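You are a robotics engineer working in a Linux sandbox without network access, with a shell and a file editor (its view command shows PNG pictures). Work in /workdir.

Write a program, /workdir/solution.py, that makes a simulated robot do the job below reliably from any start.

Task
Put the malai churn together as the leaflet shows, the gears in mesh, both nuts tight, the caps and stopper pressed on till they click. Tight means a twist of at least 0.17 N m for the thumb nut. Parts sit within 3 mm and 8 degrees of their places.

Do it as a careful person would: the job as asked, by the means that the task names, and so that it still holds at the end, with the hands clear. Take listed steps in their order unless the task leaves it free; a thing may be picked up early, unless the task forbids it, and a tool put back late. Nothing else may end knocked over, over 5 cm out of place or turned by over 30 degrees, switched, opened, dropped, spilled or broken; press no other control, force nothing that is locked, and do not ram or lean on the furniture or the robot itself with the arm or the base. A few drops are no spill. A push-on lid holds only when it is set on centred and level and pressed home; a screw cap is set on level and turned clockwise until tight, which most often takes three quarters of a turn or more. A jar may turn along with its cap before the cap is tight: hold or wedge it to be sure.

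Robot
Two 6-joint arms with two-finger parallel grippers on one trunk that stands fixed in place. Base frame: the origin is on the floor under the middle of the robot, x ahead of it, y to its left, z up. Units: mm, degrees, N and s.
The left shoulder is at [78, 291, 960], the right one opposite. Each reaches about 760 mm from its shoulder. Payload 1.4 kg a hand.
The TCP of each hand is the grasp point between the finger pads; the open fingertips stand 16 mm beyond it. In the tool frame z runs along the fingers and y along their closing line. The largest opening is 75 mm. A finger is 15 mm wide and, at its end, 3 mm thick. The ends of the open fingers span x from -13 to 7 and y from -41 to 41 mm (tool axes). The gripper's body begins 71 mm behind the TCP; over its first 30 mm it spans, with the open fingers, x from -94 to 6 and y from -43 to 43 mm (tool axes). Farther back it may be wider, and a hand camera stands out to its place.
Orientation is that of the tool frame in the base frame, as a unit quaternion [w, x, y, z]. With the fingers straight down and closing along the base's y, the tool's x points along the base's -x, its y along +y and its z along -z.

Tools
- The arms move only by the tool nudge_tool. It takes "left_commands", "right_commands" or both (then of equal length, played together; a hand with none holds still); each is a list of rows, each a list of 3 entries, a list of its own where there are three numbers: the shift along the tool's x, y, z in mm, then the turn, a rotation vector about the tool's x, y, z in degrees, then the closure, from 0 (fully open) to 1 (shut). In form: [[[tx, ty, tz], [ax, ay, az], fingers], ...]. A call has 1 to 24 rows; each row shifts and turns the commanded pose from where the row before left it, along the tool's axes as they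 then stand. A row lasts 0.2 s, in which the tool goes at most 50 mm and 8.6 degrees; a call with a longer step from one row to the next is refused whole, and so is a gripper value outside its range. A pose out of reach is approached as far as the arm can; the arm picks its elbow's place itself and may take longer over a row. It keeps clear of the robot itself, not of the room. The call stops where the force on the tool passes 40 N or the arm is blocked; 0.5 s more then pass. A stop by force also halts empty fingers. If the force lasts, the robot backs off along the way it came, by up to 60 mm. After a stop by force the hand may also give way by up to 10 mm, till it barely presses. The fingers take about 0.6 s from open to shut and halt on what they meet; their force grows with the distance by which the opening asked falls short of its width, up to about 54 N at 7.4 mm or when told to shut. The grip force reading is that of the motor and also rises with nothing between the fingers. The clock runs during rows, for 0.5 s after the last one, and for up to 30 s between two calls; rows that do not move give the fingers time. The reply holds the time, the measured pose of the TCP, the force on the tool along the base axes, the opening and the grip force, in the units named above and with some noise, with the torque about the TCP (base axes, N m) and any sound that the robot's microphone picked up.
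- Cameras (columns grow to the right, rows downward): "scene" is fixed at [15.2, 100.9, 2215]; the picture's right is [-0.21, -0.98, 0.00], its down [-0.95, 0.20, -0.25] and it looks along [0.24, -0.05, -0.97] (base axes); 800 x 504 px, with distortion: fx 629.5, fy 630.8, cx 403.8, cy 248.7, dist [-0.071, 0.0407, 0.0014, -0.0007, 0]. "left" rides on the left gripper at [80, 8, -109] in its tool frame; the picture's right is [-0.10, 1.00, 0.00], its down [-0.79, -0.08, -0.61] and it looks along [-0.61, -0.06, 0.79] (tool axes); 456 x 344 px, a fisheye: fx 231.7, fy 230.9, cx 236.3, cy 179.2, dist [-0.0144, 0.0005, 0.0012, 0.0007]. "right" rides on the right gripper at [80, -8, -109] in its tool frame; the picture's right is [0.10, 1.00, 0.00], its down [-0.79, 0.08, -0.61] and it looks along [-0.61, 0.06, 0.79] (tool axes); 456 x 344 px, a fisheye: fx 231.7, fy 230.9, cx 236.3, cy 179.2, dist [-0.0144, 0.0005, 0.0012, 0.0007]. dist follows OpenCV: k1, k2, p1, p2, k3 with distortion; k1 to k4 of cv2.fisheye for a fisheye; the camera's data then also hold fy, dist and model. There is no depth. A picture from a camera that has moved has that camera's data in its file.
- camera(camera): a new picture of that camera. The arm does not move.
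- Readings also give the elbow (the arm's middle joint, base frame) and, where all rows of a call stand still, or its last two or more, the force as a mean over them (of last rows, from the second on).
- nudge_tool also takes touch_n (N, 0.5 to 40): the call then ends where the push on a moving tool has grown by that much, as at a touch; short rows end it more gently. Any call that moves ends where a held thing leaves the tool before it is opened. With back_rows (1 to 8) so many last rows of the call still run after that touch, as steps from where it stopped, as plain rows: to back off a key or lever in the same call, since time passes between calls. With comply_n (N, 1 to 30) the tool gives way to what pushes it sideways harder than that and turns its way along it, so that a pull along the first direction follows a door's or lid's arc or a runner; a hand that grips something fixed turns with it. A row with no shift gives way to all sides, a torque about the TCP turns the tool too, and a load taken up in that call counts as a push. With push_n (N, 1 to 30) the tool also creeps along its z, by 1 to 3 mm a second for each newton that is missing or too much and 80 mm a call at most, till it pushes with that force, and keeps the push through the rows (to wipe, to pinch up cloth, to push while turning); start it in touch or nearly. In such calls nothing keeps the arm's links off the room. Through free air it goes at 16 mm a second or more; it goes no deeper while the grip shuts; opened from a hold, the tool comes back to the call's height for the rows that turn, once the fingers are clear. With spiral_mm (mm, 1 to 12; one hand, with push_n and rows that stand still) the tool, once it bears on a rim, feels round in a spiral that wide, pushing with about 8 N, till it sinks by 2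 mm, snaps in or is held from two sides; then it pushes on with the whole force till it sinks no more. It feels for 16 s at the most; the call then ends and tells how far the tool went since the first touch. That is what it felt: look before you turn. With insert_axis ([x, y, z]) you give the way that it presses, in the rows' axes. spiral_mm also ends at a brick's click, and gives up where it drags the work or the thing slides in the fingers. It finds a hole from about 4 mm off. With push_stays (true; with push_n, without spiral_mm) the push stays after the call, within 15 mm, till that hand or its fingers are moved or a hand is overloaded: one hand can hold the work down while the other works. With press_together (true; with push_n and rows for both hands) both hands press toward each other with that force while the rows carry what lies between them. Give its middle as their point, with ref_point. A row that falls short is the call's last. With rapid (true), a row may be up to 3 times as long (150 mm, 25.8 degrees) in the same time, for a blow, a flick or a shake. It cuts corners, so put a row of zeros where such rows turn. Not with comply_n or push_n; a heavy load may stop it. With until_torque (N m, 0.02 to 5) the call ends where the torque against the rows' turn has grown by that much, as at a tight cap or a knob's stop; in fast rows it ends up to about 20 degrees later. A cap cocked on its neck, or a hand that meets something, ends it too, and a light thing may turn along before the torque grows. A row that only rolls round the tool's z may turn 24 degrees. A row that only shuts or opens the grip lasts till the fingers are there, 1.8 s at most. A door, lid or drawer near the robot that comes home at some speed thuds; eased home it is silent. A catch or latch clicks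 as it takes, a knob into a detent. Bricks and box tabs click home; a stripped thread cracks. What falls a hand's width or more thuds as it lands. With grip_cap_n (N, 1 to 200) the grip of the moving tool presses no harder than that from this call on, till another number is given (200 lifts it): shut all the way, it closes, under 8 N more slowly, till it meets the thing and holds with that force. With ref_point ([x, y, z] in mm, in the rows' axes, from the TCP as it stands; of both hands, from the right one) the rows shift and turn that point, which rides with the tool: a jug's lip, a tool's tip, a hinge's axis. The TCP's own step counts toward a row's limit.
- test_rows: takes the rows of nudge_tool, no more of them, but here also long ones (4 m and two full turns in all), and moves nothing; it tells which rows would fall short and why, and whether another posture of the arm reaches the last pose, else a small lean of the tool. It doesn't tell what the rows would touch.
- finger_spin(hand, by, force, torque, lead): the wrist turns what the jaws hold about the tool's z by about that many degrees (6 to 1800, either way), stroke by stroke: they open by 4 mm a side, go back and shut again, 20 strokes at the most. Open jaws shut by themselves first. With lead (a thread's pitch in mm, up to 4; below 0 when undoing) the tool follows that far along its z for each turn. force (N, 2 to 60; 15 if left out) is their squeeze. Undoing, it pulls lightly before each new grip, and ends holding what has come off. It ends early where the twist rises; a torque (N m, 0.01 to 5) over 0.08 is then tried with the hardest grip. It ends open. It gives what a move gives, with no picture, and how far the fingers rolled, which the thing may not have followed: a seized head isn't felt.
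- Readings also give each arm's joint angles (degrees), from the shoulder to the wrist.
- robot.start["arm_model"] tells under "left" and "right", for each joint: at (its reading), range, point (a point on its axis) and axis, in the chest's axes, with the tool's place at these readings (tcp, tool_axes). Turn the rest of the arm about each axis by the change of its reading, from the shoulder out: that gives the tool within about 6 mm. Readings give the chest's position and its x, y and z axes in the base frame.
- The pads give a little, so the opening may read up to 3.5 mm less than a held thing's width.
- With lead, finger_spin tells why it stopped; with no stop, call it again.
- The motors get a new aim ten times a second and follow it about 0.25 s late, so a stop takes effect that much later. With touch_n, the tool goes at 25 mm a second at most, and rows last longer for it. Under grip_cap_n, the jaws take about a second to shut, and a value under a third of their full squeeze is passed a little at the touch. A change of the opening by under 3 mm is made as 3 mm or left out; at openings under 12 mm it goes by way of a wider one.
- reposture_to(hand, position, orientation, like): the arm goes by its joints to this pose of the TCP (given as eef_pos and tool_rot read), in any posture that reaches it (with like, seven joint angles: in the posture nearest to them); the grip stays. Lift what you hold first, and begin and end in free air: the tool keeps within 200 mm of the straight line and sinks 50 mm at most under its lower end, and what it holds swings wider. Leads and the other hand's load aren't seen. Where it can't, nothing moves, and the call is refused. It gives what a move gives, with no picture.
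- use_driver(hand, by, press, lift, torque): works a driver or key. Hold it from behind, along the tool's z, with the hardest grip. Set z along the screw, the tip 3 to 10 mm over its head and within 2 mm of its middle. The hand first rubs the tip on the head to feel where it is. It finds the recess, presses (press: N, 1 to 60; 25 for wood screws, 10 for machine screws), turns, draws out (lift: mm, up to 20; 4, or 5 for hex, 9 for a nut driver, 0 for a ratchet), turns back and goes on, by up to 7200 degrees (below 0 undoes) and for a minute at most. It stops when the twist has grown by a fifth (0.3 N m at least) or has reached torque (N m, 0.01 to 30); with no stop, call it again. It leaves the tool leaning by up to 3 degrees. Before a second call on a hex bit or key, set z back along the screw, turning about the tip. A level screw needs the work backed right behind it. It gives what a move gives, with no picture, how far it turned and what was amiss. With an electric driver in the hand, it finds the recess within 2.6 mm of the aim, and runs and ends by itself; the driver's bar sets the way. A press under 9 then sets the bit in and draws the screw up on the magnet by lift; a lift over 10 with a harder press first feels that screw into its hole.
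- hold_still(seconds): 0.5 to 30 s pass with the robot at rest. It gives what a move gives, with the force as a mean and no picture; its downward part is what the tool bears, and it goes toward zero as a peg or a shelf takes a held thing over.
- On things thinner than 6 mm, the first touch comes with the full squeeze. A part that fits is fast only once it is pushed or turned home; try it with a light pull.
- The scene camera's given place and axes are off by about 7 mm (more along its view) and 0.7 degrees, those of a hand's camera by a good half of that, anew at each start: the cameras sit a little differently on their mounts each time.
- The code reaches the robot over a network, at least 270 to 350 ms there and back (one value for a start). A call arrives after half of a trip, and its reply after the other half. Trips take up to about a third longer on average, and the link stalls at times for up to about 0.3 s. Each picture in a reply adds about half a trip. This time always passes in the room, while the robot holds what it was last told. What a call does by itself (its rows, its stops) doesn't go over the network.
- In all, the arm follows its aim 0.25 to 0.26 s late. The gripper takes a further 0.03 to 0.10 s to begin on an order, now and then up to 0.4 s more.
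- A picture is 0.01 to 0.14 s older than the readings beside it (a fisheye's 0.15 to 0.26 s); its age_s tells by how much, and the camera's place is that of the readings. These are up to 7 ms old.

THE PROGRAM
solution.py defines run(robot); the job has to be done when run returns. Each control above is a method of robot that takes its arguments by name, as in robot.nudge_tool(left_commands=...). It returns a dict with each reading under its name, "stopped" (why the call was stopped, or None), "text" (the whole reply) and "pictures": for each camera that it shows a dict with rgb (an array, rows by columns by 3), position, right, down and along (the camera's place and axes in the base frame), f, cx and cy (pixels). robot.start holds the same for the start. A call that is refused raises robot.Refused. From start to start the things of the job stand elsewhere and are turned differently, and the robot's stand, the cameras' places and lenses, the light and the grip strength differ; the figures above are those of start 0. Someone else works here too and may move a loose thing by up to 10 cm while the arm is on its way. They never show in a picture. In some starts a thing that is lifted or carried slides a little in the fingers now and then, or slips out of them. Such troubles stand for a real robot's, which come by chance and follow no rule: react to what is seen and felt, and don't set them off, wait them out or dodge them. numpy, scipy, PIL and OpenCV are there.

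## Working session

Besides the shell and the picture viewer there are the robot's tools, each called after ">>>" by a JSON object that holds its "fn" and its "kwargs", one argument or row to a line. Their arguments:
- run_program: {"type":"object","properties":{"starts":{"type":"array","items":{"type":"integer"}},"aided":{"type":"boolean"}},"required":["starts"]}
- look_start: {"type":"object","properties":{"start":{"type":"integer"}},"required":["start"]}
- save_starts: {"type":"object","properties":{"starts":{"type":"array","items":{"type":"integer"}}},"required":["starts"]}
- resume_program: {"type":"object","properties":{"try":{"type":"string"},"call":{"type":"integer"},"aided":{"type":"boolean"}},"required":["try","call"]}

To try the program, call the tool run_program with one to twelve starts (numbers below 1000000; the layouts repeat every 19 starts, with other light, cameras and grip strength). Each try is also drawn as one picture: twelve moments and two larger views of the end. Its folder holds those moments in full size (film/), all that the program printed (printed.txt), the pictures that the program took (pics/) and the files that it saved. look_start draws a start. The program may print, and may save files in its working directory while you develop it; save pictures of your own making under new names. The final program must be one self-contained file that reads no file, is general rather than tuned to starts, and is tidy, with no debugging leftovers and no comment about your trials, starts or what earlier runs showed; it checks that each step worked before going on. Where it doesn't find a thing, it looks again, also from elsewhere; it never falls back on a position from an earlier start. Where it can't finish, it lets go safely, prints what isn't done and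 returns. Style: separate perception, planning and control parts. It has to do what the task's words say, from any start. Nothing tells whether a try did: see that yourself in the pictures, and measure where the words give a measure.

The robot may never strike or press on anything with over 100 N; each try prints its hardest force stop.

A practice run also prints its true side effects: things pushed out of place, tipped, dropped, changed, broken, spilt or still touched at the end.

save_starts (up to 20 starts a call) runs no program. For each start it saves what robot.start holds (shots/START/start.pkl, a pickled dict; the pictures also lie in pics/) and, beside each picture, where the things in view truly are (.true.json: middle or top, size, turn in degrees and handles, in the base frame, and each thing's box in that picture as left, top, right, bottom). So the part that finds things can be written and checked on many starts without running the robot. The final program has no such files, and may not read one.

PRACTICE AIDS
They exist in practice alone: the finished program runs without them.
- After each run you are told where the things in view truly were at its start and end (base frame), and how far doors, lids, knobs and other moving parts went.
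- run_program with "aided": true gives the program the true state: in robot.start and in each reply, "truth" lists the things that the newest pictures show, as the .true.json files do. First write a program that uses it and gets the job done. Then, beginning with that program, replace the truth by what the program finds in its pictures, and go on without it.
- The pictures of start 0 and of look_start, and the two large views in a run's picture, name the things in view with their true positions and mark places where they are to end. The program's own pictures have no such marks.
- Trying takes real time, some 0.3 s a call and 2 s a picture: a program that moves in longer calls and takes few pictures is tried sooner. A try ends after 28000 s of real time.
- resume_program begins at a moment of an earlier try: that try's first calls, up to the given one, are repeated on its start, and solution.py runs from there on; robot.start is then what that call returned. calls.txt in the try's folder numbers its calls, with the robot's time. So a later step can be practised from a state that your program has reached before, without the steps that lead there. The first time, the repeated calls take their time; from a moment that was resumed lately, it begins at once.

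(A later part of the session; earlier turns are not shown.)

```bash
cd /workdir && cut -c1-230 runs/018_start7/log.txt | grep -v '^\S* \S*    trim' | head -150
```

```text
[9 0s] mount 0.8936557183883688
[17 1s] mount 0.8671565423888774
[52 5s] bearings 0.7341054278496324 0.5923815726102174 0.5480539917414851 [454.19 -52.9  739.92] 225.0 -685.0
[58 8s] examine lid [540.54 293.58] 0.73 ('lid', array([543.29, 292.91, 768.84]), 'tilt 7', False, 'TRUE [543.0, 294.0, 768.0] yaw -21 tilt 7 err [ 0.3 -1.1  0.8]') [207, 207, 208]
[65 10s] examine crank [ 339.4  -274.44] 0.58 ('crank', array([ 339.79, -275.21,  771.13]), 'tilt 0', np.True_, 'TRUE [341.0, -274.0, 771.0] yaw -171 tilt 0 err [-1.2 -1.2  0.1]') [161, 159, 161]
[72 11s] examine paddle [456.91 118.02] 0.75 ('paddle', array([456.03, 121.62, 759.15]), 'tilt 0', np.True_, 'TRUE [456.0, 123.0, 759.0] yaw -166 tilt 0 err [ 0.  -1.4  0.2]') [166, 166, 165]
[80 13s] examine paddle [278.01 239.77] 0.71 ('paddle', array([280.52, 240.23, 759.22]), 'tilt 0', np.True_, 'TRUE [280.0, 241.0, 759.0] yaw -26 tilt 0 err [ 0.5 -0.8  0.2]') [165, 272, 165]
[88 14s] examine spacer [360.23 197.02] 0.74 ('spacer', array([360.22, 197.34, 754.08]), 'tilt 0', np.True_, 'TRUE [361.0, 198.0, 754.0] yaw 69 tilt 0 err [-0.8 -0.7  0.1]') [150, 175, 149]
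[96 16s] examine gear [ 262.11 -390.55] 0.66 ('gear', array([ 261.92, -391.93,  749.12]), 'tilt 1', np.True_, 'TRUE [264.0, -391.0, 749.0] yaw 28 tilt 0 err [-2.1 -0.9  0.1]') [157, 184, 156]
[102 18s] examine bush [ 342.72 -416.78] 0.59 ('bush', array([ 342.28, -412.55,  756.89]), 'tilt 0', np.True_, 'TRUE [343.0, -412.0, 757.0] yaw -159 tilt 0 err [-0.7 -0.5 -0.1]') [153, 152, 153]
[108 19s] examine nut [ 509.17 -317.55] 0.49 ('nut', array([ 507.21, -317.35,  757.59]), 'tilt 0', np.True_, 'TRUE [508.0, -316.0, 757.0] yaw -77 tilt 0 err [-0.8 -1.4  0.6]') [156, 155, 153]
[114 21s] examine nut [ 544.25 -270.64] 0.55 ('nut', array([ 542.22, -269.85,  757.69]), 'tilt 0', np.True_, 'TRUE [543.0, -269.0, 757.0] yaw 95 tilt 0 err [-0.8 -0.9  0.7]') [154, 154, 155]
[121 23s] examine axle cap [542.34 293.17] 0.45 ('axle cap', array([540.73, 292.97, 750.91]), 'tilt 17', False, 'TRUE [444.0, -344.0, 757.0] yaw 15 tilt 0 err [ 96.7 637.   -6.1]') [152, 151, 151]
[128 25s] examine spindle cap [ 373.35 -365.9 ] 0.73 ('spindle cap', array([ 373.22, -364.94,  757.59]), 'tilt 0', np.True_, 'TRUE [374.0, -364.0, 757.0] yaw 121 tilt 0 err [-0.8 -0.9  0.6]') [150, 151, 149]
[134 26s] examine stopper [ 439.91 -288.04] 0.57 ('stopper', array([ 436.57, -287.47,  757.87]), 'tilt 0', np.True_, 'TRUE [437.0, -287.0, 758.0] yaw 91 tilt 0 err [-0.4 -0.5 -0.1]') [155, 155, 154]
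[140 28s] examine ring [ 404.37 -424.83] 0.67 ('ring', array([ 405.81, -425.34,  751.86]), 'tilt 0', np.True_, 'TRUE [407.0, -424.0, 752.0] yaw 144 tilt 0 err [-1.2 -1.3 -0.1]') [151, 150, 150]
[140 28s] ===== pot [454.19 -52.9  739.92] ('left', array([310., -10., 740.]))
[144 28s] confirm pot match 0.34 borne 0.59 alike 1.00 [ 1.37  0.52 -0.24  0.15 -0.1   0.47] TRUE [456.0, -51.0, 792.0] yaw 19 tilt 0 err [-0.3 -1.5 -0.2]
[146 28s]  at [-0.51  1.37  0.11 -0.01 -0.02  0.16] lean 10 [35.49 60.71 47.85 61.93 94.6  30.36]
[148 28s]  closed [-0.23 -1.38  0.22 -0.66 -0.08  0.17] 4.0 4.5
[150 28s]  held 0.21 [-0.6   0.43 -0.1  -0.14  0.09 -0.43] off grip [-0.35  0.85  0.51 -0.44  0.24 -0.26]
[152 28s]  held 0.23 [-0.45  0.44  0.12 -0.12  0.03  0.04] off grip [-0.81  1.29  0.63 -0.55  0.28 -0.22]
[154 29s]  put high 0.9 [-7.71 -2.15  0.86 -0.3   1.54  0.03] lean 10 [-0.8 -2.4  6.3]
[159 29s]  pot 0.41 [ 3.36 -3.63 -0.83  0.07 -1.97  2.91] [306.5  -15.94 739.83]
[159 29s] ===== spindle ck_159 rss 265
[162 29s] confirm spindle match 0.17 borne 0.53 alike 1.00 [ 1.39 -1.21  0.02 -0.16 -0.04 -2.57] TRUE [305.0, 169.0, 810.0] yaw -92 tilt 0 err [-0.1 -2.1  0.4]
[164 29s]  at [-0.26 -0.24  1.09  0.    0.09 -0.09] lean 0 [ 32.93  15.58 116.46  47.54  90.12 -26.5 ]
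[165 29s]  closed [-0.32 -0.03  1.11  0.09  0.1  -0.09] 7.0 8.1
[167 29s]  held 0.57 [ 0.3  -0.01 -0.23  0.07  0.19  1.  ] off grip [ 0.33  0.12  0.86 -0.01  0.15  0.91]
[169 29s]  held 0.57 [ 0.22 -0.19 -0.11  0.12  0.07 -0.15] off grip [ 0.56 -0.07  0.75  0.11  0.22  0.76]
[169 29s]  pot 0.72 [-0.97 -0.09 -0.35  0.66  0.79  1.96] [305.52 -16.03 739.48]
[172 29s]  held 0.53 [-0.15 -0.22  0.    0.09 -0.11 -0.1 ] off grip [ 0.4  -0.29  0.75  0.2   0.11  0.66]
[172 29s]  pot 0.69 [-0.44 -0.07 -0.37 -0.15  0.07  0.09] [305.08 -16.1  739.1 ]
[172 29s]  hover gap 5.2 miss [ 2.48 -2.37] turn [-0.14 -0.09 -0.08]
[180 29s]  held 0.50 [-0.03  0.04 -0.01 -0.02  0.02 -0.03] off grip [ 0.37 -0.25  0.75  0.18  0.12  0.63]
[180 29s]  pot 0.69 [-0.18 -0.02  0.1   0.14  0.02 -0.08] [304.9  -16.11 739.2 ]
[180 29s]  hover gap 4.7 miss [-0.53  0.32] turn [ 0.42  0.41 -0.19]
[182 29s]  held 0.49 [-0.06 -0.02 -0.    0.02 -0.02 -0.02] off grip [ 0.31 -0.27  0.74  0.2   0.1   0.6 ]
[182 29s]  pot 0.69 [-0.17  0.18  0.18 -0.13  0.09  0.12] [304.73 -15.94 739.38]
[182 29s]  hover gap 4.9 miss [-0.   -0.04] turn [ 0.3   0.31 -0.21]
[183 29s]  dip to 2.1 of 5.0 [-4.1  3.   1.2]
[184 29s]  dip to 9.2 of 5.0 [-2.7  3.4 -0.1]
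[185 29s]  lower 13.3 10.1 [ 5.9 -7.5  0.3]
[185 29s]  DOWN [ 0.09 -0.27  1.21 -0.05 -0.11 -0.08] [ 5.9 -7.5  0.3]
[190 29s]  pot 0.71 [ 0.05  0.59 -0.18 -0.01 -0.   -0.09] [304.78 -15.35 739.2 ]
[190 29s]  spindle 0.50 yaw 29.5 top [ -0.38  -0.16 126.81]
[190 29s] PLACED spindle 0.51 [ 0.12 -0.07  0.56 -0.1  -0.11 -2.41] TRUE [306.0, -15.0, 806.0] yaw -85 tilt 0 err [-0.9 -0.6  0.3]
[190 29s] ===== paddle ck_190 rss 265
[193 29s] confirm paddle match 0.40 borne 0.65 alike 0.88 [ 0.38 -0.96 -0.24  0.    0.17  0.13] TRUE [280.0, 241.0, 759.0] yaw -26 tilt 0 err [ 0.9 -1.7 -0. ]
[195 29s]  at [-0.86  0.08  1.02  0.13  0.16  0.12] lean 0 [ 19.28  19.81 134.78  25.47  90.54 -16.63]
[197 29s]  closed [ 0.72 -0.22  0.81  0.02 -0.15  0.21] 20.2 21.8
[199 29s]  held 0.61 [ 0.8  -0.05  0.04  0.2  -0.06  0.19] off grip [ 1.6  -0.07  0.77  0.32  0.05  0.4 ]
[201 29s]  held 0.65 [-0.35 -0.02  0.15  0.16 -1.12 -0.26] off grip [ 1.25 -0.09  0.92  0.48 -1.07  0.15]
[201 29s]  pot 0.68 [-0.12 -0.19 -0.02  0.05 -0.02  0.42] [304.67 -15.54 739.18]
[201 29s]  spindle 0.54 yaw 27.0 top [ -0.51  -0.14 126.83]
[204 29s]  held 0.64 [-0.07  0.01  0.02  0.03 -0.04  0.02] off grip [ 1.18 -0.08  0.95  0.51 -1.11  0.17]
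[204 29s]  pot 0.70 [-0.03  0.1  -0.02 -0.31  0.16  0.23] [304.64 -15.45 739.16]
[204 30s]  spindle 0.54 yaw 27.2 top [ -0.51  -0.13 126.82]
[204 30s]  hover gap 2.3 miss [ 1.45 -2.39] turn [-1.01 -0.16  0.19]
[211 30s]  held 0.66 [-0.02 -0.01  0.06  0.03  0.11  0.  ] off grip [ 1.16 -0.09  1.    0.54 -1.    0.17]
[211 30s]  pot 0.68 [ 0.24 -0.32  0.07  0.39 -0.17 -0.18] [304.88 -15.76 739.23]
[211 30s]  spindle 0.53 yaw 27.8 top [ -0.75  -0.03 126.81]
[211 30s]  hover gap 1.8 miss [-0.05 -0.89] turn [-0.41 -0.06  0.34]
[214 30s]  held 0.69 [ 0.   -0.02  0.09  0.04  0.07 -0.02] off grip [ 1.16 -0.11  1.09  0.58 -0.94  0.15]
[214 30s]  pot 0.71 [-0.44 -0.21 -0.15 -0.27 -0.05  0.11] [304.44 -15.98 739.08]
[214 30s]  spindle 0.48 yaw 28.3 top [ -1.41   0.28 126.79]
[214 30s]  hover gap 1.7 miss [-0.73  1.08] turn [-0.9  -0.41  0.72]
[220 30s]  held 0.67 [-0.01  0.01  0.01 -0.02  0.05 -0.  ] off grip [ 1.15 -0.11  1.1   0.56 -0.89  0.14]
[220 30s]  pot 0.70 [ 0.14 -0.22  0.23  0.12  0.15 -0.02] [304.59 -16.2  739.31]
[220 30s]  spindle 0.49 yaw 28.8 top [ -1.03   0.16 126.8 ]
[220 30s]  hover gap 2.0 miss [ 0.76 -0.69] turn [-0.96 -0.09  0.62]
[221 30s]  dip to 4.0 of 5.0 [-0.8  1.9  1. ]
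[222 30s]  dip to 10.8 of 5.0 [-3.6  3.8 -0.7]
[223 30s]  lower 74.8 20.0 [ 4.4 -7.   0.1]
[224 30s]  lower 54.8 23.9 [-0.6 -0.6  2.8]
[225 30s]  lower 30.9 24.6 [-0.9 -0.7  2.1]
[226 30s]  lower 6.3 7.2 [ 0.5 -0.6  5.6]
[226 30s]  DOWN [ 0.32  0.11  9.05  0.12 -0.28 -0.09] [ 0.5 -0.6  5.6]
[231 30s]  pot 0.73 [-0.5   1.39 -0.22  0.09  0.1   0.02] [304.08 -14.81 739.09]
[231 30s]  spindle 0.49 yaw 28.5 top [  0.19  -0.2  126.8 ]
[231 30s] PLACED paddle 0.63 [0.3  0.04 1.95 0.14 0.17 0.94] TRUE [307.0, -15.0, 779.0] yaw -26 tilt 0 err [-2.2 -0.   2.2]
[231 30s] ===== spacer ck_231 rss 265
[234 30s] confirm spacer match 0.36 borne 0.70 alike 0.83 [ 0.85 -0.52 -0.    0.01 -0.04  0.  ] TRUE [361.0, 198.0, 754.0] yaw 69 tilt 0 err [ 0.1 -1.2  0.1]
[236 30s]  at [ 0.66 -0.58  1.43  0.08 -0.1  -0.08] lean 0 [ 19.56  35.32 110.09  34.18  90.65   0.53]
[237 30s]  closed [ 0.57 -1.02  1.63  0.1  -0.14 -0.12] 18.7 19.7
[239 30s]  held 0.56 [ 0.15  0.01 -0.14  0.09  1.77  0.  ] off grip [ 1.01  0.    1.3   0.2   1.83 -0.08]
[241 30s]  held 0.55 [-0.11 -0.08  0.2  -0.03 -2.63 -0.01] off grip [ 0.9  -0.08  1.5   0.17 -0.8  -0.09]
[241 30s]  pot 0.75 [ 0.36 -0.76  0.25  0.16 -0.26 -0.7 ] [304.44 -15.56 739.34]
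[241 30s]  spindle 0.49 yaw 28.0 top [  0.09  -0.24 126.81]
[244 30s]  held 0.58 [ 0.03 -0.09  0.18 -0.   -0.07 -0.  ] off grip [ 0.93 -0.17  1.68  0.17 -0.86 -0.09]
[244 30s]  pot 0.72 [ 0.41  0.06  0.11 -0.02  0.1  -0.04] [304.85 -15.5  739.44]
[244 30s]  spindle 0.42 yaw 27.3 top [  0.12  -0.37 126.82]
[244 30s]  hover gap 3.4 miss [ 0.9  -1.67] turn [ 0.03  0.1  -0.52]
[248 30s]  held 0.61 [-0.06 -0.05  0.14 -0.01 -0.13 -0.  ] off grip [ 0.88 -0.22  1.82  0.16 -0.99 -0.09]
[248 30s]  pot 0.73 [ 0.04  0.08 -0.03  0.07 -0.15 -0.06] [304.9  -15.42 739.41]
[248 30s]  spindle 0.36 yaw 27.2 top [ -0.08  -0.28 126.8 ]
[248 30s]  hover gap 3.0 miss [-0.61  0.43] turn [ 0.47  0.21 -0.61]
[252 30s]  held 0.61 [-0.09 -0.03  0.14 -0.01 -0.1  -0.  ] off grip [ 0.78 -0.25  1.96  0.15 -1.09 -0.09]
[252 30s]  pot 0.72 [ 0.13 -0.11 -0.05  0.04  0.1   0.06] [305.03 -15.53 739.37]
[252 30s]  spindle 0.31 yaw 28.1 top [ -1.02   0.83 126.78]
[252 30s]  hover gap 3.1 miss [-0.05  1.49] turn [-0.28 -0.09  0.27]
[258 31s]  held 0.59 [-0.1  -0.01  0.15  0.01 -0.05  0.  ] off grip [ 0.68 -0.26  2.11  0.16 -1.14 -0.09]
[258 31s]  pot 0.73 [ 0.05 -0.1  -0.01 -0.07 -0.08 -0.02] [305.08 -15.63 739.36]
[258 31s]  spindle 0.32 yaw 28.4 top [ -0.91   0.81 126.78]
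[258 31s]  hover gap 3.5 miss [-0.19 -0.27] turn [-0.83  0.26  0.69]
[259 31s]  dip to 6.0 of 5.0 [-1.3  3.   0.1]
[260 31s]  lower 67.4 23.5 [ 4.7 -7.9 -0.3]
[261 31s]  lower 43.9 23.9 [0.7 0.2 3.4]
[262 31s]  lower 20.0 19.8 [-0.4 -1.   2.2]
[262 31s]  DOWN [-0.09 -0.38  4.12  0.21 -0.04 -0.1 ] [-0.4 -1.   2.2]
[267 31s]  pot 0.74 [ 0.14  0.21 -0.47 -0.1  -0.06  0.12] [305.22 -15.42 738.89]
[267 31s]  spindle 0.34 yaw 27.9 top [ -0.05  -0.19 126.8 ]
[267 31s] PLACED spacer 0.53 [ 0.26  0.12  0.73 -0.16  0.06  0.  ] TRUE [307.0, -15.0, 792.0] yaw 20 tilt 0 err [-1.4 -0.7  0.9]
[267 31s] ===== paddle ck_267 rss 265
[270 31s] confirm paddle match 0.39 borne 0.76 alike 0.88 [ 0.68 -0.22 -0.11 -0.08  0.07  0.18] TRUE [456.0, 123.0, 759.0] yaw -166 tilt 0 err [ 0.7 -1.6  0. ]
[272 31s]  at [-1.31 -1.57  2.27  0.01  0.09 -0.04] lean 0 [23.54 56.45 68.39 54.51 90.17 12.97]
[274 31s]  closed [ 0.17 -0.59  1.97  0.46 -0.37 -0.06] 20.9 21.8
[276 31s]  held 0.65 [-0.07 -0.16 -0.32  0.64 -0.94 -0.01] off grip [ 0.36 -0.27  1.51  1.19 -0.73 -0.07]
[278 31s]  held 0.61 [-0.25 -0.04 -0.03  0.04 -0.16  0.1 ] off grip [ 0.11 -0.31  1.48  1.24 -0.89  0.03]
[278 31s]  pot 0.73 [-0.29 -0.93  0.32 -1.    0.04 -0.37] [304.93 -16.35 739.21]
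[278 31s]  spindle 0.44 yaw 27.9 top [  0.56  -0.5  126.81]
[281 31s]  held 0.61 [-0.06 -0.01  0.1   0.06 -0.02  0.01] off grip [ 0.05 -0.32  1.58  1.29 -0.91  0.03]
[281 31s]  pot 0.74 [-0.08 -0.95 -0.22  0.17 -0.03 -0.33] [304.85 -17.3  739.  ]
[281 31s]  spindle 0.43 yaw 27.7 top [  0.53  -0.39 126.82]
[281 31s]  hover gap 4.7 miss [ 1.18 -0.73] turn [ 0.17  0.   -0.33]
[284 31s]  held 0.60 [-0.04 -0.01  0.02  0.04 -0.02  0.03] off grip [ 0.01 -0.33  1.6   1.33 -0.93  0.07]
[284 31s]  pot 0.75 [-0.04  0.    0.12 -0.21 -0.08  0.08] [304.81 -17.3  739.12]
[284 31s]  spindle 0.43 yaw 27.5 top [  0.81  -0.34 126.81]
[284 31s]  hover gap 4.5 miss [0.01 0.48] turn [ 0.28  0.37 -0.1 ]
[285 31s]  dip to 4.9 of 5.0 [-3.   1.3  0.3]
[286 31s]  dip to 7.3 of 5.0 [-1.6  1.7  1.3]
[287 31s]  lower 60.2 23.4 [0.8 0.5 3.1]
[288 31s]  lower 36.8 24.2 [1.8 0.4 4. ]
[289 31s]  lower 12.6 12.6 [0.5 0.5 2.5]
[289 31s]  DOWN [ 0.11 -0.6   1.96 -0.09 -0.1   0.04] [0.5 0.5 2.5]
[294 31s]  pot 0.71 [-0.13  0.74 -0.04  0.02  0.21  0.3 ] [304.68 -16.56 739.07]
[294 31s]  spindle 0.55 yaw 27.6 top [  0.42  -0.11 126.8 ]
[294 31s] PLACED paddle 0.57 [-0.14  0.36 -0.81 -0.19  0.1  -0.07] TRUE [306.0, -15.0, 806.0] yaw -149 tilt 0 err [-1.  -0.5 -1.3]
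[294 31s] ===== lid ck_294 rss 265
[294 32s] RESTAGE lid tilt 7 -> 0 score 19.2 [405. 270. 750.] cost 0.0
[297 32s] confirm lid match 0.41 borne 0.69 alike 0.93 [ 0.2   0.22 -0.11  0.06 -0.08  0.1 ] TRUE [543.0, 294.0, 768.0] yaw -21 tilt 7 err [ 0.5 -0.9  0.7]
[299 32s]  at [ 0.86 -0.86  1.18 -0.15 -0.28 -0.09] lean 13 [-4.   59.01 61.53 45.97 88.3  -4.45]
[300 32s]  dip 1.2 0.9248732938694957
[303 32s]  closed [ 0.74 -1.26 -0.28  0.29 -0.17 -0.11] 9.0 9.8
[305 32s]  held 0.38 [-0.57  0.63  0.3  -0.28 -1.13 -0.25] off grip [-0.49  0.4  -0.42  0.25 -1.13 -0.43]
[307 32s]  held 0.41 [ 0.04  0.31 -0.32 -0.2   0.03  0.48] off grip [-0.46  0.71 -0.74  0.05 -1.1   0.05]
[309 32s]  put high 0.1 [-1.77 -1.61  0.11 -0.15  0.28 -0.2 ] lean 19 [-0.5 -1.6  4.7]
[319 34s] examine lid [403.88 268.21] 0.64 ('lid', array([403.87, 268.63, 769.08]), 'tilt 0', np.True_, 'TRUE [403.0, 270.0, 769.0] yaw -24 tilt 0 err [ 0.9 -1.4  0.1]') [208, 207, 207]
[322 34s] confirm lid match 0.32 borne 0.72 alike 0.97 [-0.27  0.08 -0.05  0.1  -0.01 -2.21] TRUE [403.0, 270.0, 769.0] yaw -24 tilt 0 err [ 0.6 -1.3  0. ]
[324 34s]  at [ 0.62 -0.63  1.53 -0.1  -0.3  -0.03] lean 0 [-0.29 40.78 96.15 42.49 91.15 -4.08]
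```

View /workdir/runs/018_start7/film.png

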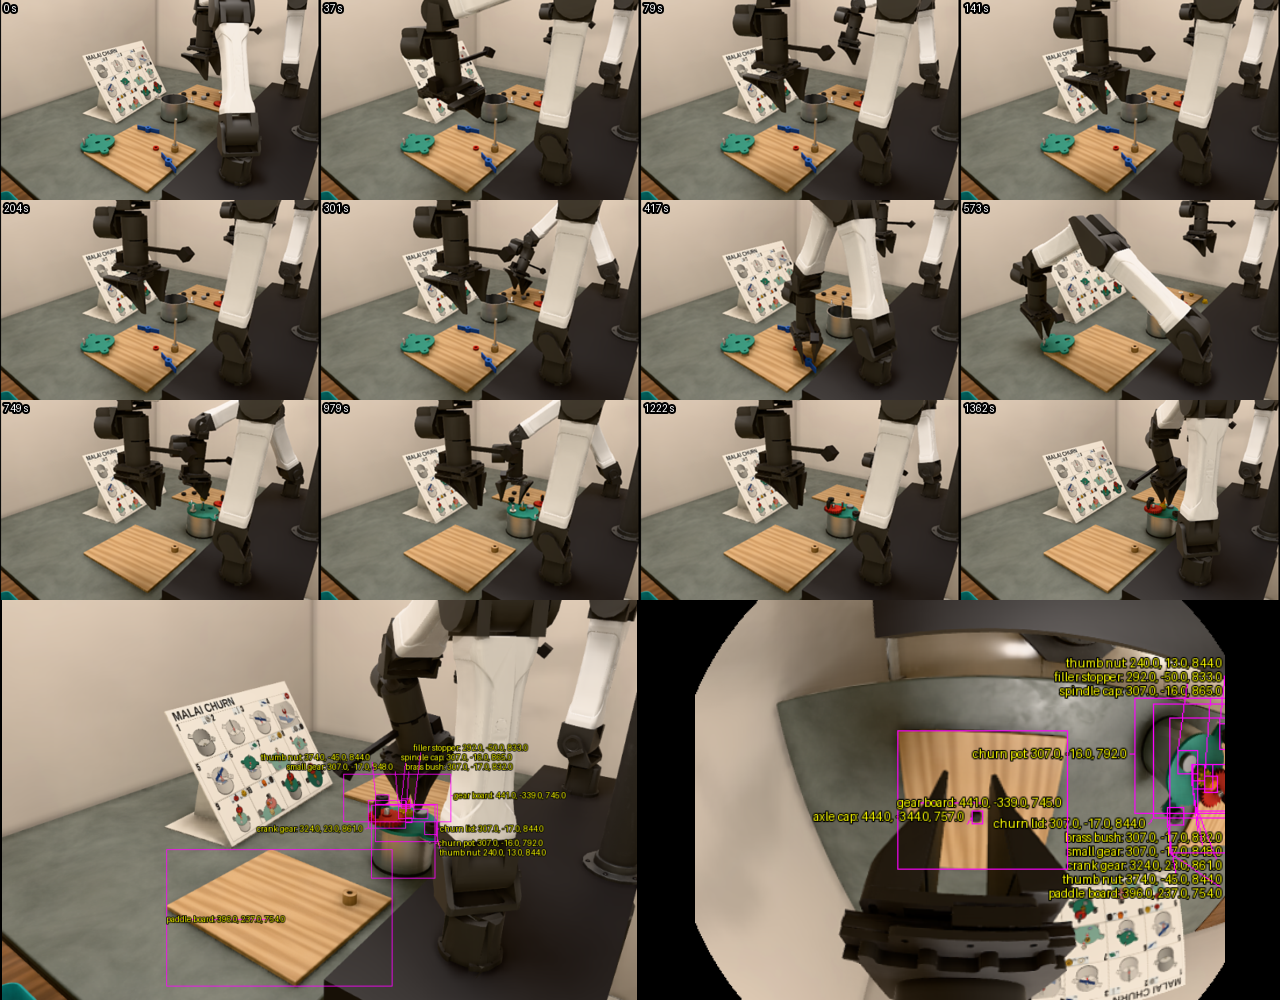

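```bash
cd /workdir && cut -c1-200 runs/018_start7/log.txt | grep -v '^\S* \S*    trim' | tail -n +151 | grep -v ' pot 0\.\| lid 0\.\| spindle 0\.\| held 0' | cut -c1-190
```

```text
[325 34s]  closed [ 1.   -0.51  1.64 -0.06 -0.37 -0.03] 8.8 9.8
[332 34s]  hover gap 1.5 miss [1.12 0.93] turn [-0.26 -0.27 -0.08]
[337 34s]  hover gap 0.7 miss [-0.77  0.87] turn [-0.59  0.26  0.2 ]
[345 34s]  hover gap 0.5 miss [ 0.03 -0.24] turn [-1.23  0.45 -0.01]
[346 34s]  dip to 2.3 of 5.0 [-0.3 -0.1  1.4]
[347 34s]  dip to 5.7 of 5.0 [0.4 0.8 0.8]
[350 35s]  hover gap 5.8 miss [ 2.95 -0.2 ] turn [0.25 0.09 0.1 ]
[354 35s]  hover gap 5.4 miss [ 0.08 -0.31] turn [ 0.19  0.73 -0.1 ]
[355 35s]  dip to 5.5 of 5.0 [-4.1  3.1 -0.8]
[356 35s]  lower 14.6 13.0 [-0.9 -0.3  2.2]
[356 35s]  DOWN [-0.51 -0.77 -0.41  0.12  0.17 -0.13] [-0.9 -0.3  2.2]
[361 35s] ===== ring ck_361 rss 265
[365 35s] confirm ring match 0.37 borne 0.67 alike 0.65 [ 0.18 -0.36 -0.09  0.01  0.01 -0.  ] TRUE [407.0, -424.0, 752.0] yaw 144 tilt 0 err [-1.  -1.7 -0.2]
[367 35s]  at [-1.44  1.8   1.55  0.15  0.51 -0.09] lean 0 [-21.42  43.05  95.6   39.87  86.69  -2.43]
[369 35s]  dip 1.0 0.1990721908107389
[370 35s]  dip 0.8 -0.03748614710502807
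[371 35s]  dip 0.9 0.09296566439081744
[372 35s]  dip 0.8 -0.0027899412011720415
[373 35s]  dip 0.8 -0.00015961714734658017
[374 35s]  closed [ 1.07 -0.19  0.75 -0.23 -0.06 -0.22] 20.2 22.7
[381 35s]  hover gap 5.1 miss [1.31 0.94] turn [ 0.38 -0.15 -0.26]
[383 36s]  hover gap 5.0 miss [-0.18  0.09] turn [ 0.48  0.17 -0.27]
[384 36s]  dip to 4.0 of 5.0 [-2.7 -3.9  1.8]
[385 36s]  dip to 6.4 of 5.0 [-0.9 -1.5  1.7]
[386 36s]  lower 17.4 17.2 [ 6.4  7.9 -0.2]
[386 36s]  DOWN [-0.18 -0.09  2.14 -0.04 -0.21 -0.06] [ 6.4  7.9 -0.2]
[391 36s] PLACED ring 0.60 [-0.02  0.06 -1.03  0.11 -0.14  0.  ] TRUE [324.0, 24.0, 838.0] yaw -153 tilt 0 err [-0.4  0.6 -0.8]
[391 36s] ===== bush ck_391 rss 265
[394 36s] confirm bush match 0.23 borne 0.25 alike 0.61 [-2.29 -0.04  0.04  0.03 -0.03  0.  ] TRUE [343.0, -412.0, 757.0] yaw -159 tilt 0 err [-3.  -0.6 -0.1]
[396 36s]  at [ 0.97  1.08  2.32 -0.21  0.1   0.39] lean 0 [-22.83  30.4  115.71  31.71  87.01  -5.22]
[398 36s]  dip 2.5 0.7104004838402034
[399 36s]  dip 1.8 0.21771995111305387
[400 36s]  closed [ 0.13 -0.16  1.54 -0.53  0.32  0.35] 22.4 23.6
[407 36s]  hover gap 3.6 miss [1.35 0.9 ] turn [ 0.44 -0.12 -0.14]
[415 37s]  hover gap 3.9 miss [-0.14 -0.15] turn [ 0.29 -0.   -0.12]
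[416 37s]  dip to 5.7 of 5.0 [-3.7 -3.   0.9]
[419 37s]  hover gap 3.7 miss [1.09 0.39] turn [ 0.13 -0.34  0.28]
[427 37s]  hover gap 4.2 miss [ 0.6  -0.59] turn [ 0.23 -0.39  0.45]
[433 37s]  hover gap 4.6 miss [-0.07  0.34] turn [ 0.41 -0.2   0.28]
[434 37s]  dip to -0.0 of 4.2 [-2.5 -4.4  4.7]
[435 37s]  dip to 0.1 of 4.2 [-5.2 -6.9  5. ]
[436 37s]  dip to 0.2 of 4.2 [-4.7 -4.6  6. ]
[437 37s]  dip to 0.6 of 4.2 [-4.8 -5.3  8. ]
[439 37s]  wiggled to 6.0 of 4.2 [-2.9 -3.1  4.7]
[440 37s]  lower 2.3 -0.9 [4.1 5.9 1.4]
[440 37s]  DOWN [-0.38 -0.67  1.21 -0.14  0.11 -0.16] [4.1 5.9 1.4]
[442 37s]    press 8 [-1.9 -0.8 10.1] [302.58 -17.37 850.23] 3.478128607690536 21.3 
[443 37s]  PRESSED [ 0.21 -0.85  0.79 -0.08  0.06 -0.13] [-0.4 -0.8 -0.4]
[444 37s]    press 14 [-0.3  0.7 18.2] [302.77 -17.15 849.59] 3.4531558678471015 21.3 
[445 37s]  PRESSED [ 0.9  -1.05  0.04 -0.07  0.07 -0.28] [0.4 0.  0.7]
[446 37s]    press 20 [-2.5 -1.1 22.6] [302.67 -17.6  848.99] 3.2944561219071318 21.3 
[447 37s]  PRESSED [ 0.35 -0.96 -0.2  -0.2   0.05 -0.17] [-4.1 -3.3  0.3]
[448 37s]    press 26 [-2.4  0.4 28.5] [300.36 -19.02 846.47] 2.7024611730275296 21.3 
[449 37s]  PRESSED [ 0.68 -0.5  -0.03 -0.18 -0.11 -0.08] [-1.7 -1.5  1.8]
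[454 37s] PLACED bush 0.48 [-0.13 -0.21  0.7   0.17 -0.05  0.  ] TRUE [306.0, -15.0, 832.0] yaw -109 tilt 0 err [-0.8 -0.4  0.3]
[454 37s] ===== stopper ck_454 rss 265
[457 38s] confirm stopper match 0.37 borne 0.52 alike 0.84 [-0.52 -0.12  0.01  0.07  0.1   0.  ] TRUE [437.0, -287.0, 758.0] yaw 91 tilt 0 err [-0.9 -0.6 -0.1]
[459 38s]  at [-0.21  0.79  1.14 -0.2   0.18 -0.27] lean 0 [ 0.25 43.43 92.94 42.04 86.36  2.12]
[460 38s]  closed [ 0.21  0.82  1.2  -0.21  0.08 -0.34] 24.6 26.0
[467 38s]  hover gap 4.2 miss [0.78 1.22] turn [ 0.51 -0.03  0.19]
[474 38s]  hover gap 4.3 miss [-0.04  0.02] turn [ 0.25 -0.02  0.3 ]
[475 38s]  dip to 4.1 of 4.0 [-3.8 -3.8  2.9]
[476 38s]  lower 3.9 -0.9 [3.9 5.8 2.3]
[476 38s]  DOWN [-0.57 -1.2   2.8  -0.49  0.18  0.29] [3.9 5.8 2.3]
[478 38s]    press 8 [-0.3  0.7 11.4] [288.91 -47.75 851.54] 1.2215765048750598 24.6 
[479 38s]  PRESSED [ 0.66 -1.27  2.12 -0.27  0.07  0.08] [ 1.  -0.7  2.9]
[480 38s]    !! None  snap
[480 38s]    press 14 [-0.8  0.2 18.4] [288.62 -48.44 850.2 ] 1.0715573510781553 24.6  snap
[481 38s]  PRESSED [ 0.23 -1.22  1.22 -0.24  0.12  0.13] [0.2 0.2 1.2]
[486 38s] PLACED stopper 0.54 [ 0.12  0.1  -1.33 -0.27  0.15 -0.  ] TRUE [290.0, -48.0, 833.0] yaw 153 tilt 0 err [-0.2  0.2 -1.4]
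[486 38s] ===== nut ck_486 rss 265
[490 39s] confirm nut match 0.29 borne 0.40 alike 0.70 [-0.36 -1.13  0.13  0.01 -0.01 -0.  ] TRUE [543.0, -269.0, 757.0] yaw 95 tilt 0 err [-1.1 -2.   0.8]
[492 39s]  at [ 5.32  1.4   5.38  0.17 -0.77  0.06] lean 0 [  5.33  66.22  48.55  62.31  86.06 -38.5 ]
[494 39s]  dip 10.4 10.901216451957339
[495 39s]  closed [ 0.13 -0.35 -0.68 -0.39  1.12 -0.  ] 23.8 25.1
[502 39s]  hover gap 3.4 miss [ 0.56 -0.01] turn [ 0.03 -0.04  0.02]
[507 39s]  hover gap 3.4 miss [-0.5  -0.35] turn [ 0.11  0.21 -0.04]
[509 39s]  hover gap 3.7 miss [0.04 0.06] turn [ 0.21  0.09 -0.03]
[510 39s]  dip to 1.8 of 5.0 [-6.3 -6.   2.8]
[511 39s]  dip to 7.3 of 5.0 [-4.6 -5.1  1.7]
[512 39s]  lower 2.1 -0.5 [7.3 6.5 2.3]
[512 39s]  DOWN [ 1.97  0.08  4.61 -0.45 -0.17 -0.01] [7.3 6.5 2.3]
[515 39s]  SPIN None fingers rolled: 127.0; strokes: 5 [387.22 -42.94 846.77] 129.8764656762808
[517 39s]    !! the grip shut on nothing 
[517 39s]  SPIN the grip shut on nothing fingers rolled: 2.0; strokes: 2; stopped: the grip shut on nothing [373.12 -41.15 846.53] 117.48454851242391
[521 39s] PLACED nut 0.21 [ 0.63  0.11  1.7   0.12 -0.01 -0.  ] TRUE [375.0, -45.0, 844.0] yaw -15 tilt 0 err [-2.7 -1.2 -2.2]
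[521 39s] ===== nut ck_521 rss 265
[524 40s] confirm nut match 0.36 borne 0.49 alike 0.81 [-0.2   0.12  0.06 -0.02 -0.    0.  ] TRUE [508.0, -316.0, 757.0] yaw -77 tilt 0 err [-1.  -1.2  0.7]
[526 40s]  at [-0.5   0.32  1.05  0.07  0.28  0.05] lean 0 [-3.53 58.92 64.07 55.17 86.4  -1.63]
[527 40s]  closed [ 0.04 -0.05  1.1   0.15  0.17  0.07] 23.3 25.1
[535 40s]  hover gap 4.0 miss [1.11 0.75] turn [-0.17 -0.15 -0.32]
[539 40s]  hover gap 4.0 miss [ 0.1 -0.1] turn [-0.32  0.03 -0.4 ]
[540 40s]  dip to 6.7 of 5.0 [-3.2 -4.5  1.3]
[541 40s]  lower 2.7 -0.3 [5.3 6.6 1.7]
[541 40s]  DOWN [-0.34 -1.56  5.06 -0.46  0.1   0.18] [5.3 6.6 1.7]
[544 40s]    !! the arm has no room for the strokes 
[544 40s]  SPIN the arm has no room for the strokes fingers rolled: 117.0; strokes: 5; stopped: the arm has no room for the strokes [247.64  22.67 849.48] 128.74715793677603
[548 40s] PLACED nut 0.37 [ 0.15 -0.39  3.67 -0.01  0.13  0.  ] TRUE [240.0, 13.0, 844.0] yaw -128 tilt 0 err [-0.3  1.8  1.8]
[548 40s] ===== crank ck_548 rss 265
[551 41s] confirm crank match 0.22 borne 0.61 alike 0.87 [ 1.71 -0.29 -0.02  0.09  0.02 -0.01] TRUE [341.0, -275.0, 771.0] yaw -171 tilt 0 err [ 0.5 -0.5  0.1]
[553 41s]  at [-1.61  0.5   1.07 -0.15  0.06  0.24] lean 0 [ -6.08  24.88 122.5   30.91  86.67  33.19]
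[555 41s]  closed [ 0.34  0.03  1.08 -0.21 -0.49  0.21] 13.4 14.8
[564 41s]  hover gap 0.7 miss [2.31 3.12] turn [ 0.68 -0.12  0.37]
[569 41s]  hover gap 0.5 miss [-0.09 -0.24] turn [0.   0.41 0.1 ]
[570 41s]  dip to 6.2 of 5.0 [-0.8 -3.2  0.6]
[571 41s]  lower 17.3 15.1 [3.7 9.  0.7]
[571 41s]  DOWN [-0.83 -0.78  0.34 -0.38 -0.09  0.14] [3.7 9.  0.7]
[576 41s] PLACED crank 0.51 [ 0.14 -0.09  0.34  0.18 -0.12 -0.28] TRUE [324.0, 24.0, 861.0] yaw -24 tilt 0 err [-0.6 -0.6  0.1]
[576 41s] ===== gear ck_576 rss 265
[579 42s] confirm gear match 0.22 borne 0.58 alike 0.53 [ 0.85 -0.22 -0.02  0.06  0.08 -0.34] TRUE [264.0, -391.0, 749.0] yaw 28 tilt 0 err [-1.2 -1.2  0.1]
[581 42s]  at [-0.37  0.83  1.22  0.06  0.09 -0.17] lean 1 [-17.19  14.78 143.51  19.51  86.56 -58.8 ]
[584 42s]  closed [ 1.15  0.41  1.4  -0.36 -0.16  0.04] 16.7 18.4
[591 42s]  hover gap 3.9 miss [1.94 1.13] turn [0.05 0.23 0.43]
[594 42s]  hover gap 3.1 miss [-0.02 -0.47] turn [-0.27  0.37  0.33]
[595 42s]  dip to 5.3 of 5.0 [-2.  -3.2  1. ]
[596 42s]  lower 22.8 21.6 [0.7 1.8 6.3]
[596 42s]  DOWN [-1.31 -2.21 -0.7  -0.78  0.53 -0.25] [0.7 1.8 6.3]
[601 42s] PLACED gear 0.47 [ 0.    0.04 -0.71 -0.01  0.14 -0.13] TRUE [306.0, -16.0, 848.0] yaw 48 tilt 0 err [-0.8 -0.8  0.5]
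[601 42s] ===== spindle cap ck_601 rss 265
[604 42s] confirm spindle cap match 0.35 borne 0.50 alike 0.88 [ 0.31 -0.45 -0.05  0.03  0.06 -0.  ] TRUE [374.0, -364.0, 757.0] yaw 121 tilt 0 err [-0.5 -1.4  0.5]
[606 42s]  at [-1.36  1.35  0.83 -0.17 -0.1  -0.06] lean 0 [-14.35  34.14 111.19  32.83  86.58   6.01]
[608 42s]  closed [ 0.86 -0.11  0.64 -0.72 -0.6   0.01] 15.0 15.9
[615 43s]  hover gap 3.7 miss [ 2.21 -0.16] turn [-0.05  0.2   0.5 ]
[623 43s]  hover gap 4.1 miss [-1.59  0.52] turn [0.42 1.01 0.84]
[628 43s]  hover gap 4.2 miss [ 1.04 -0.47] turn [-0.22  0.66  1.11]
[631 43s]  hover gap 4.4 miss [ 0.05 -0.01] turn [0.04 0.93 1.13]
[632 43s]  dip to 5.4 of 5.0 [-2.4 -2.6  0.5]
[633 43s]  lower 5.0 1.6 [5.1 7.4 1.4]
[633 43s]  DOWN [-0.24  0.49  1.39 -0.1  -0.12 -0.22] [5.1 7.4 1.4]
[635 43s]    press 8 [ 0.9 -0.9 11.4] [304.98 -13.51 878.22] 0.5968979799779106 15.0 
[636 43s]  PRESSED [-1.18  0.96  1.13 -0.08 -0.12 -0.01] [1.2 0.6 1.9]
[637 43s]    !! None  snap
[637 43s]    press 14 [ 0.1 -0.6 17.6] [306.19 -14.89 876.96] 0.8379009511561151 15.0  snap
[638 43s]  PRESSED [ 1.29  0.25 -0.27 -0.39 -0.78 -0.07] [-2.  -2.2  0.7]
[643 43s] PLACED spindle cap 0.45 [ 0.46 -0.    1.58  0.06 -0.04  0.  ] TRUE [307.0, -16.0, 865.0] yaw -169 tilt 0 err [-2.3  0.3  2.3]
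[643 43s] ===== axle cap ck_643 rss 265
[643 44s] RESTAGE axle cap tilt 17 -> 0 score 11.8 [405. 240. 750.] cost 2.0
[648 44s] confirm axle cap match 0.14 borne 0.12 alike 0.12 [-3.   -5.61 -0.03 -0.04 -0.57  0.  ] TRUE [444.0, -344.0, 757.0] yaw 15 tilt 0 err [ 93.7 631.4  -6.1]
[648 44s] TROUBLE the axle cap is not where it was ck_648 rss 265
[663 47s] examine axle cap [259.56  24.72] 0.29 ('axle cap', array([266.81,  20.89, 747.54]), 'tilt 0', np.True_, 'TRUE [444.0, -344.0, 757.0] yaw 15 tilt 0 err [-177.2  364.9   -9.5]') [276
[663 47s] Traceback (most recent call last):
  File "solution.py", line 2151, in do
    if self.try_step(place):
       ~~~~~~~~~~~~~^^^^^^^
  File "solution.py", line 2137, in try_step
    self.restage(parts[0])
    ~~~~~~~~~~~~^^^^^^^^^^
  File "solution.py", line 2118, in restage
    self.handler.transfer(arm, part, *plan[1:])
    ~~~~~~~~~~~~~~~~~~~~~^^^^^^^^^^^^^^^^^^^^^^
  File "solution.py", line 1995, in transfer
    self.pick(arm, part, grip)
    ~~~~~~~~~^^^^^^^^^^^^^^^^^
  File "solution.py", line 1962, in pick
    self.confirm(part, arm.look())
    ~~~~~~~~~~~~^^^^^^^^^^^^^^^^^^
  File "solution.py", line 1956, in confirm
    raise Missing(part)
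<run_path>.Missing: the axle cap is not where it was

During handling of the above exception, another exception occurred:

Traceback (most recent call last):
  File "solution.py", line 2255, in run
    try: _run(lg)
         ~~~~^^^^
  File "solution.py", line 2163, in run
    if not job.do(place):
           ~~~~~~^^^^^^^
  File "solution.py", line 2155, in do
    self.recover(trouble)
    ~~~~~~~~~~~~^^^^^^^^^
  File "solution.py", line 2145, in recover
    self.scout.find_again(trouble.part)
    ~~~~~~~~~~~~~~~~~~~~~^^^^^^^^^^^^^^
  File "solution.py", line 1918, in find_again
    self.search([part.name], self.look_at(spot, 110), 2)
    ~~~~~~~~~~~^^^^^^^^^^^^^^^^^^^^^^^^^^^^^^^^^^^^^^^^^
  File "solution.py", line 1912, in search
    self.examine(name, centred(spot, nearest(views, spot, 4), name))
                       ~~~~~~~^^^^^^^^^^^^^^^^^^^^^^^^^^^^^^^^^^^^^
  File "solution.py", line 1076, in centred
    tint, _ = plan.mosaic(views, spot[2], lambda view: view.tint(kind.colour))
              ~~~~~~~~~~~^^^^^^^^^^^^^^^^^^^^^^^^^^^^^^^^^^^^^^^^^^^^^^^^^^^^^
  File "solution.py", line 951, in mosaic
    middle = np.take_along_axis(layers, np.array([(count - 1) // 2, count // 2]), 0).mean(0)
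             ~~~~~~~~~~~~~~~~~~^^^^^^^^^^^^^^^^^^^^^^^^^^^^^^^^^^^^^^^^^^^^^^^^^^^^^
IndexError: index -1 is out of bounds for axis 0 with size 0
```

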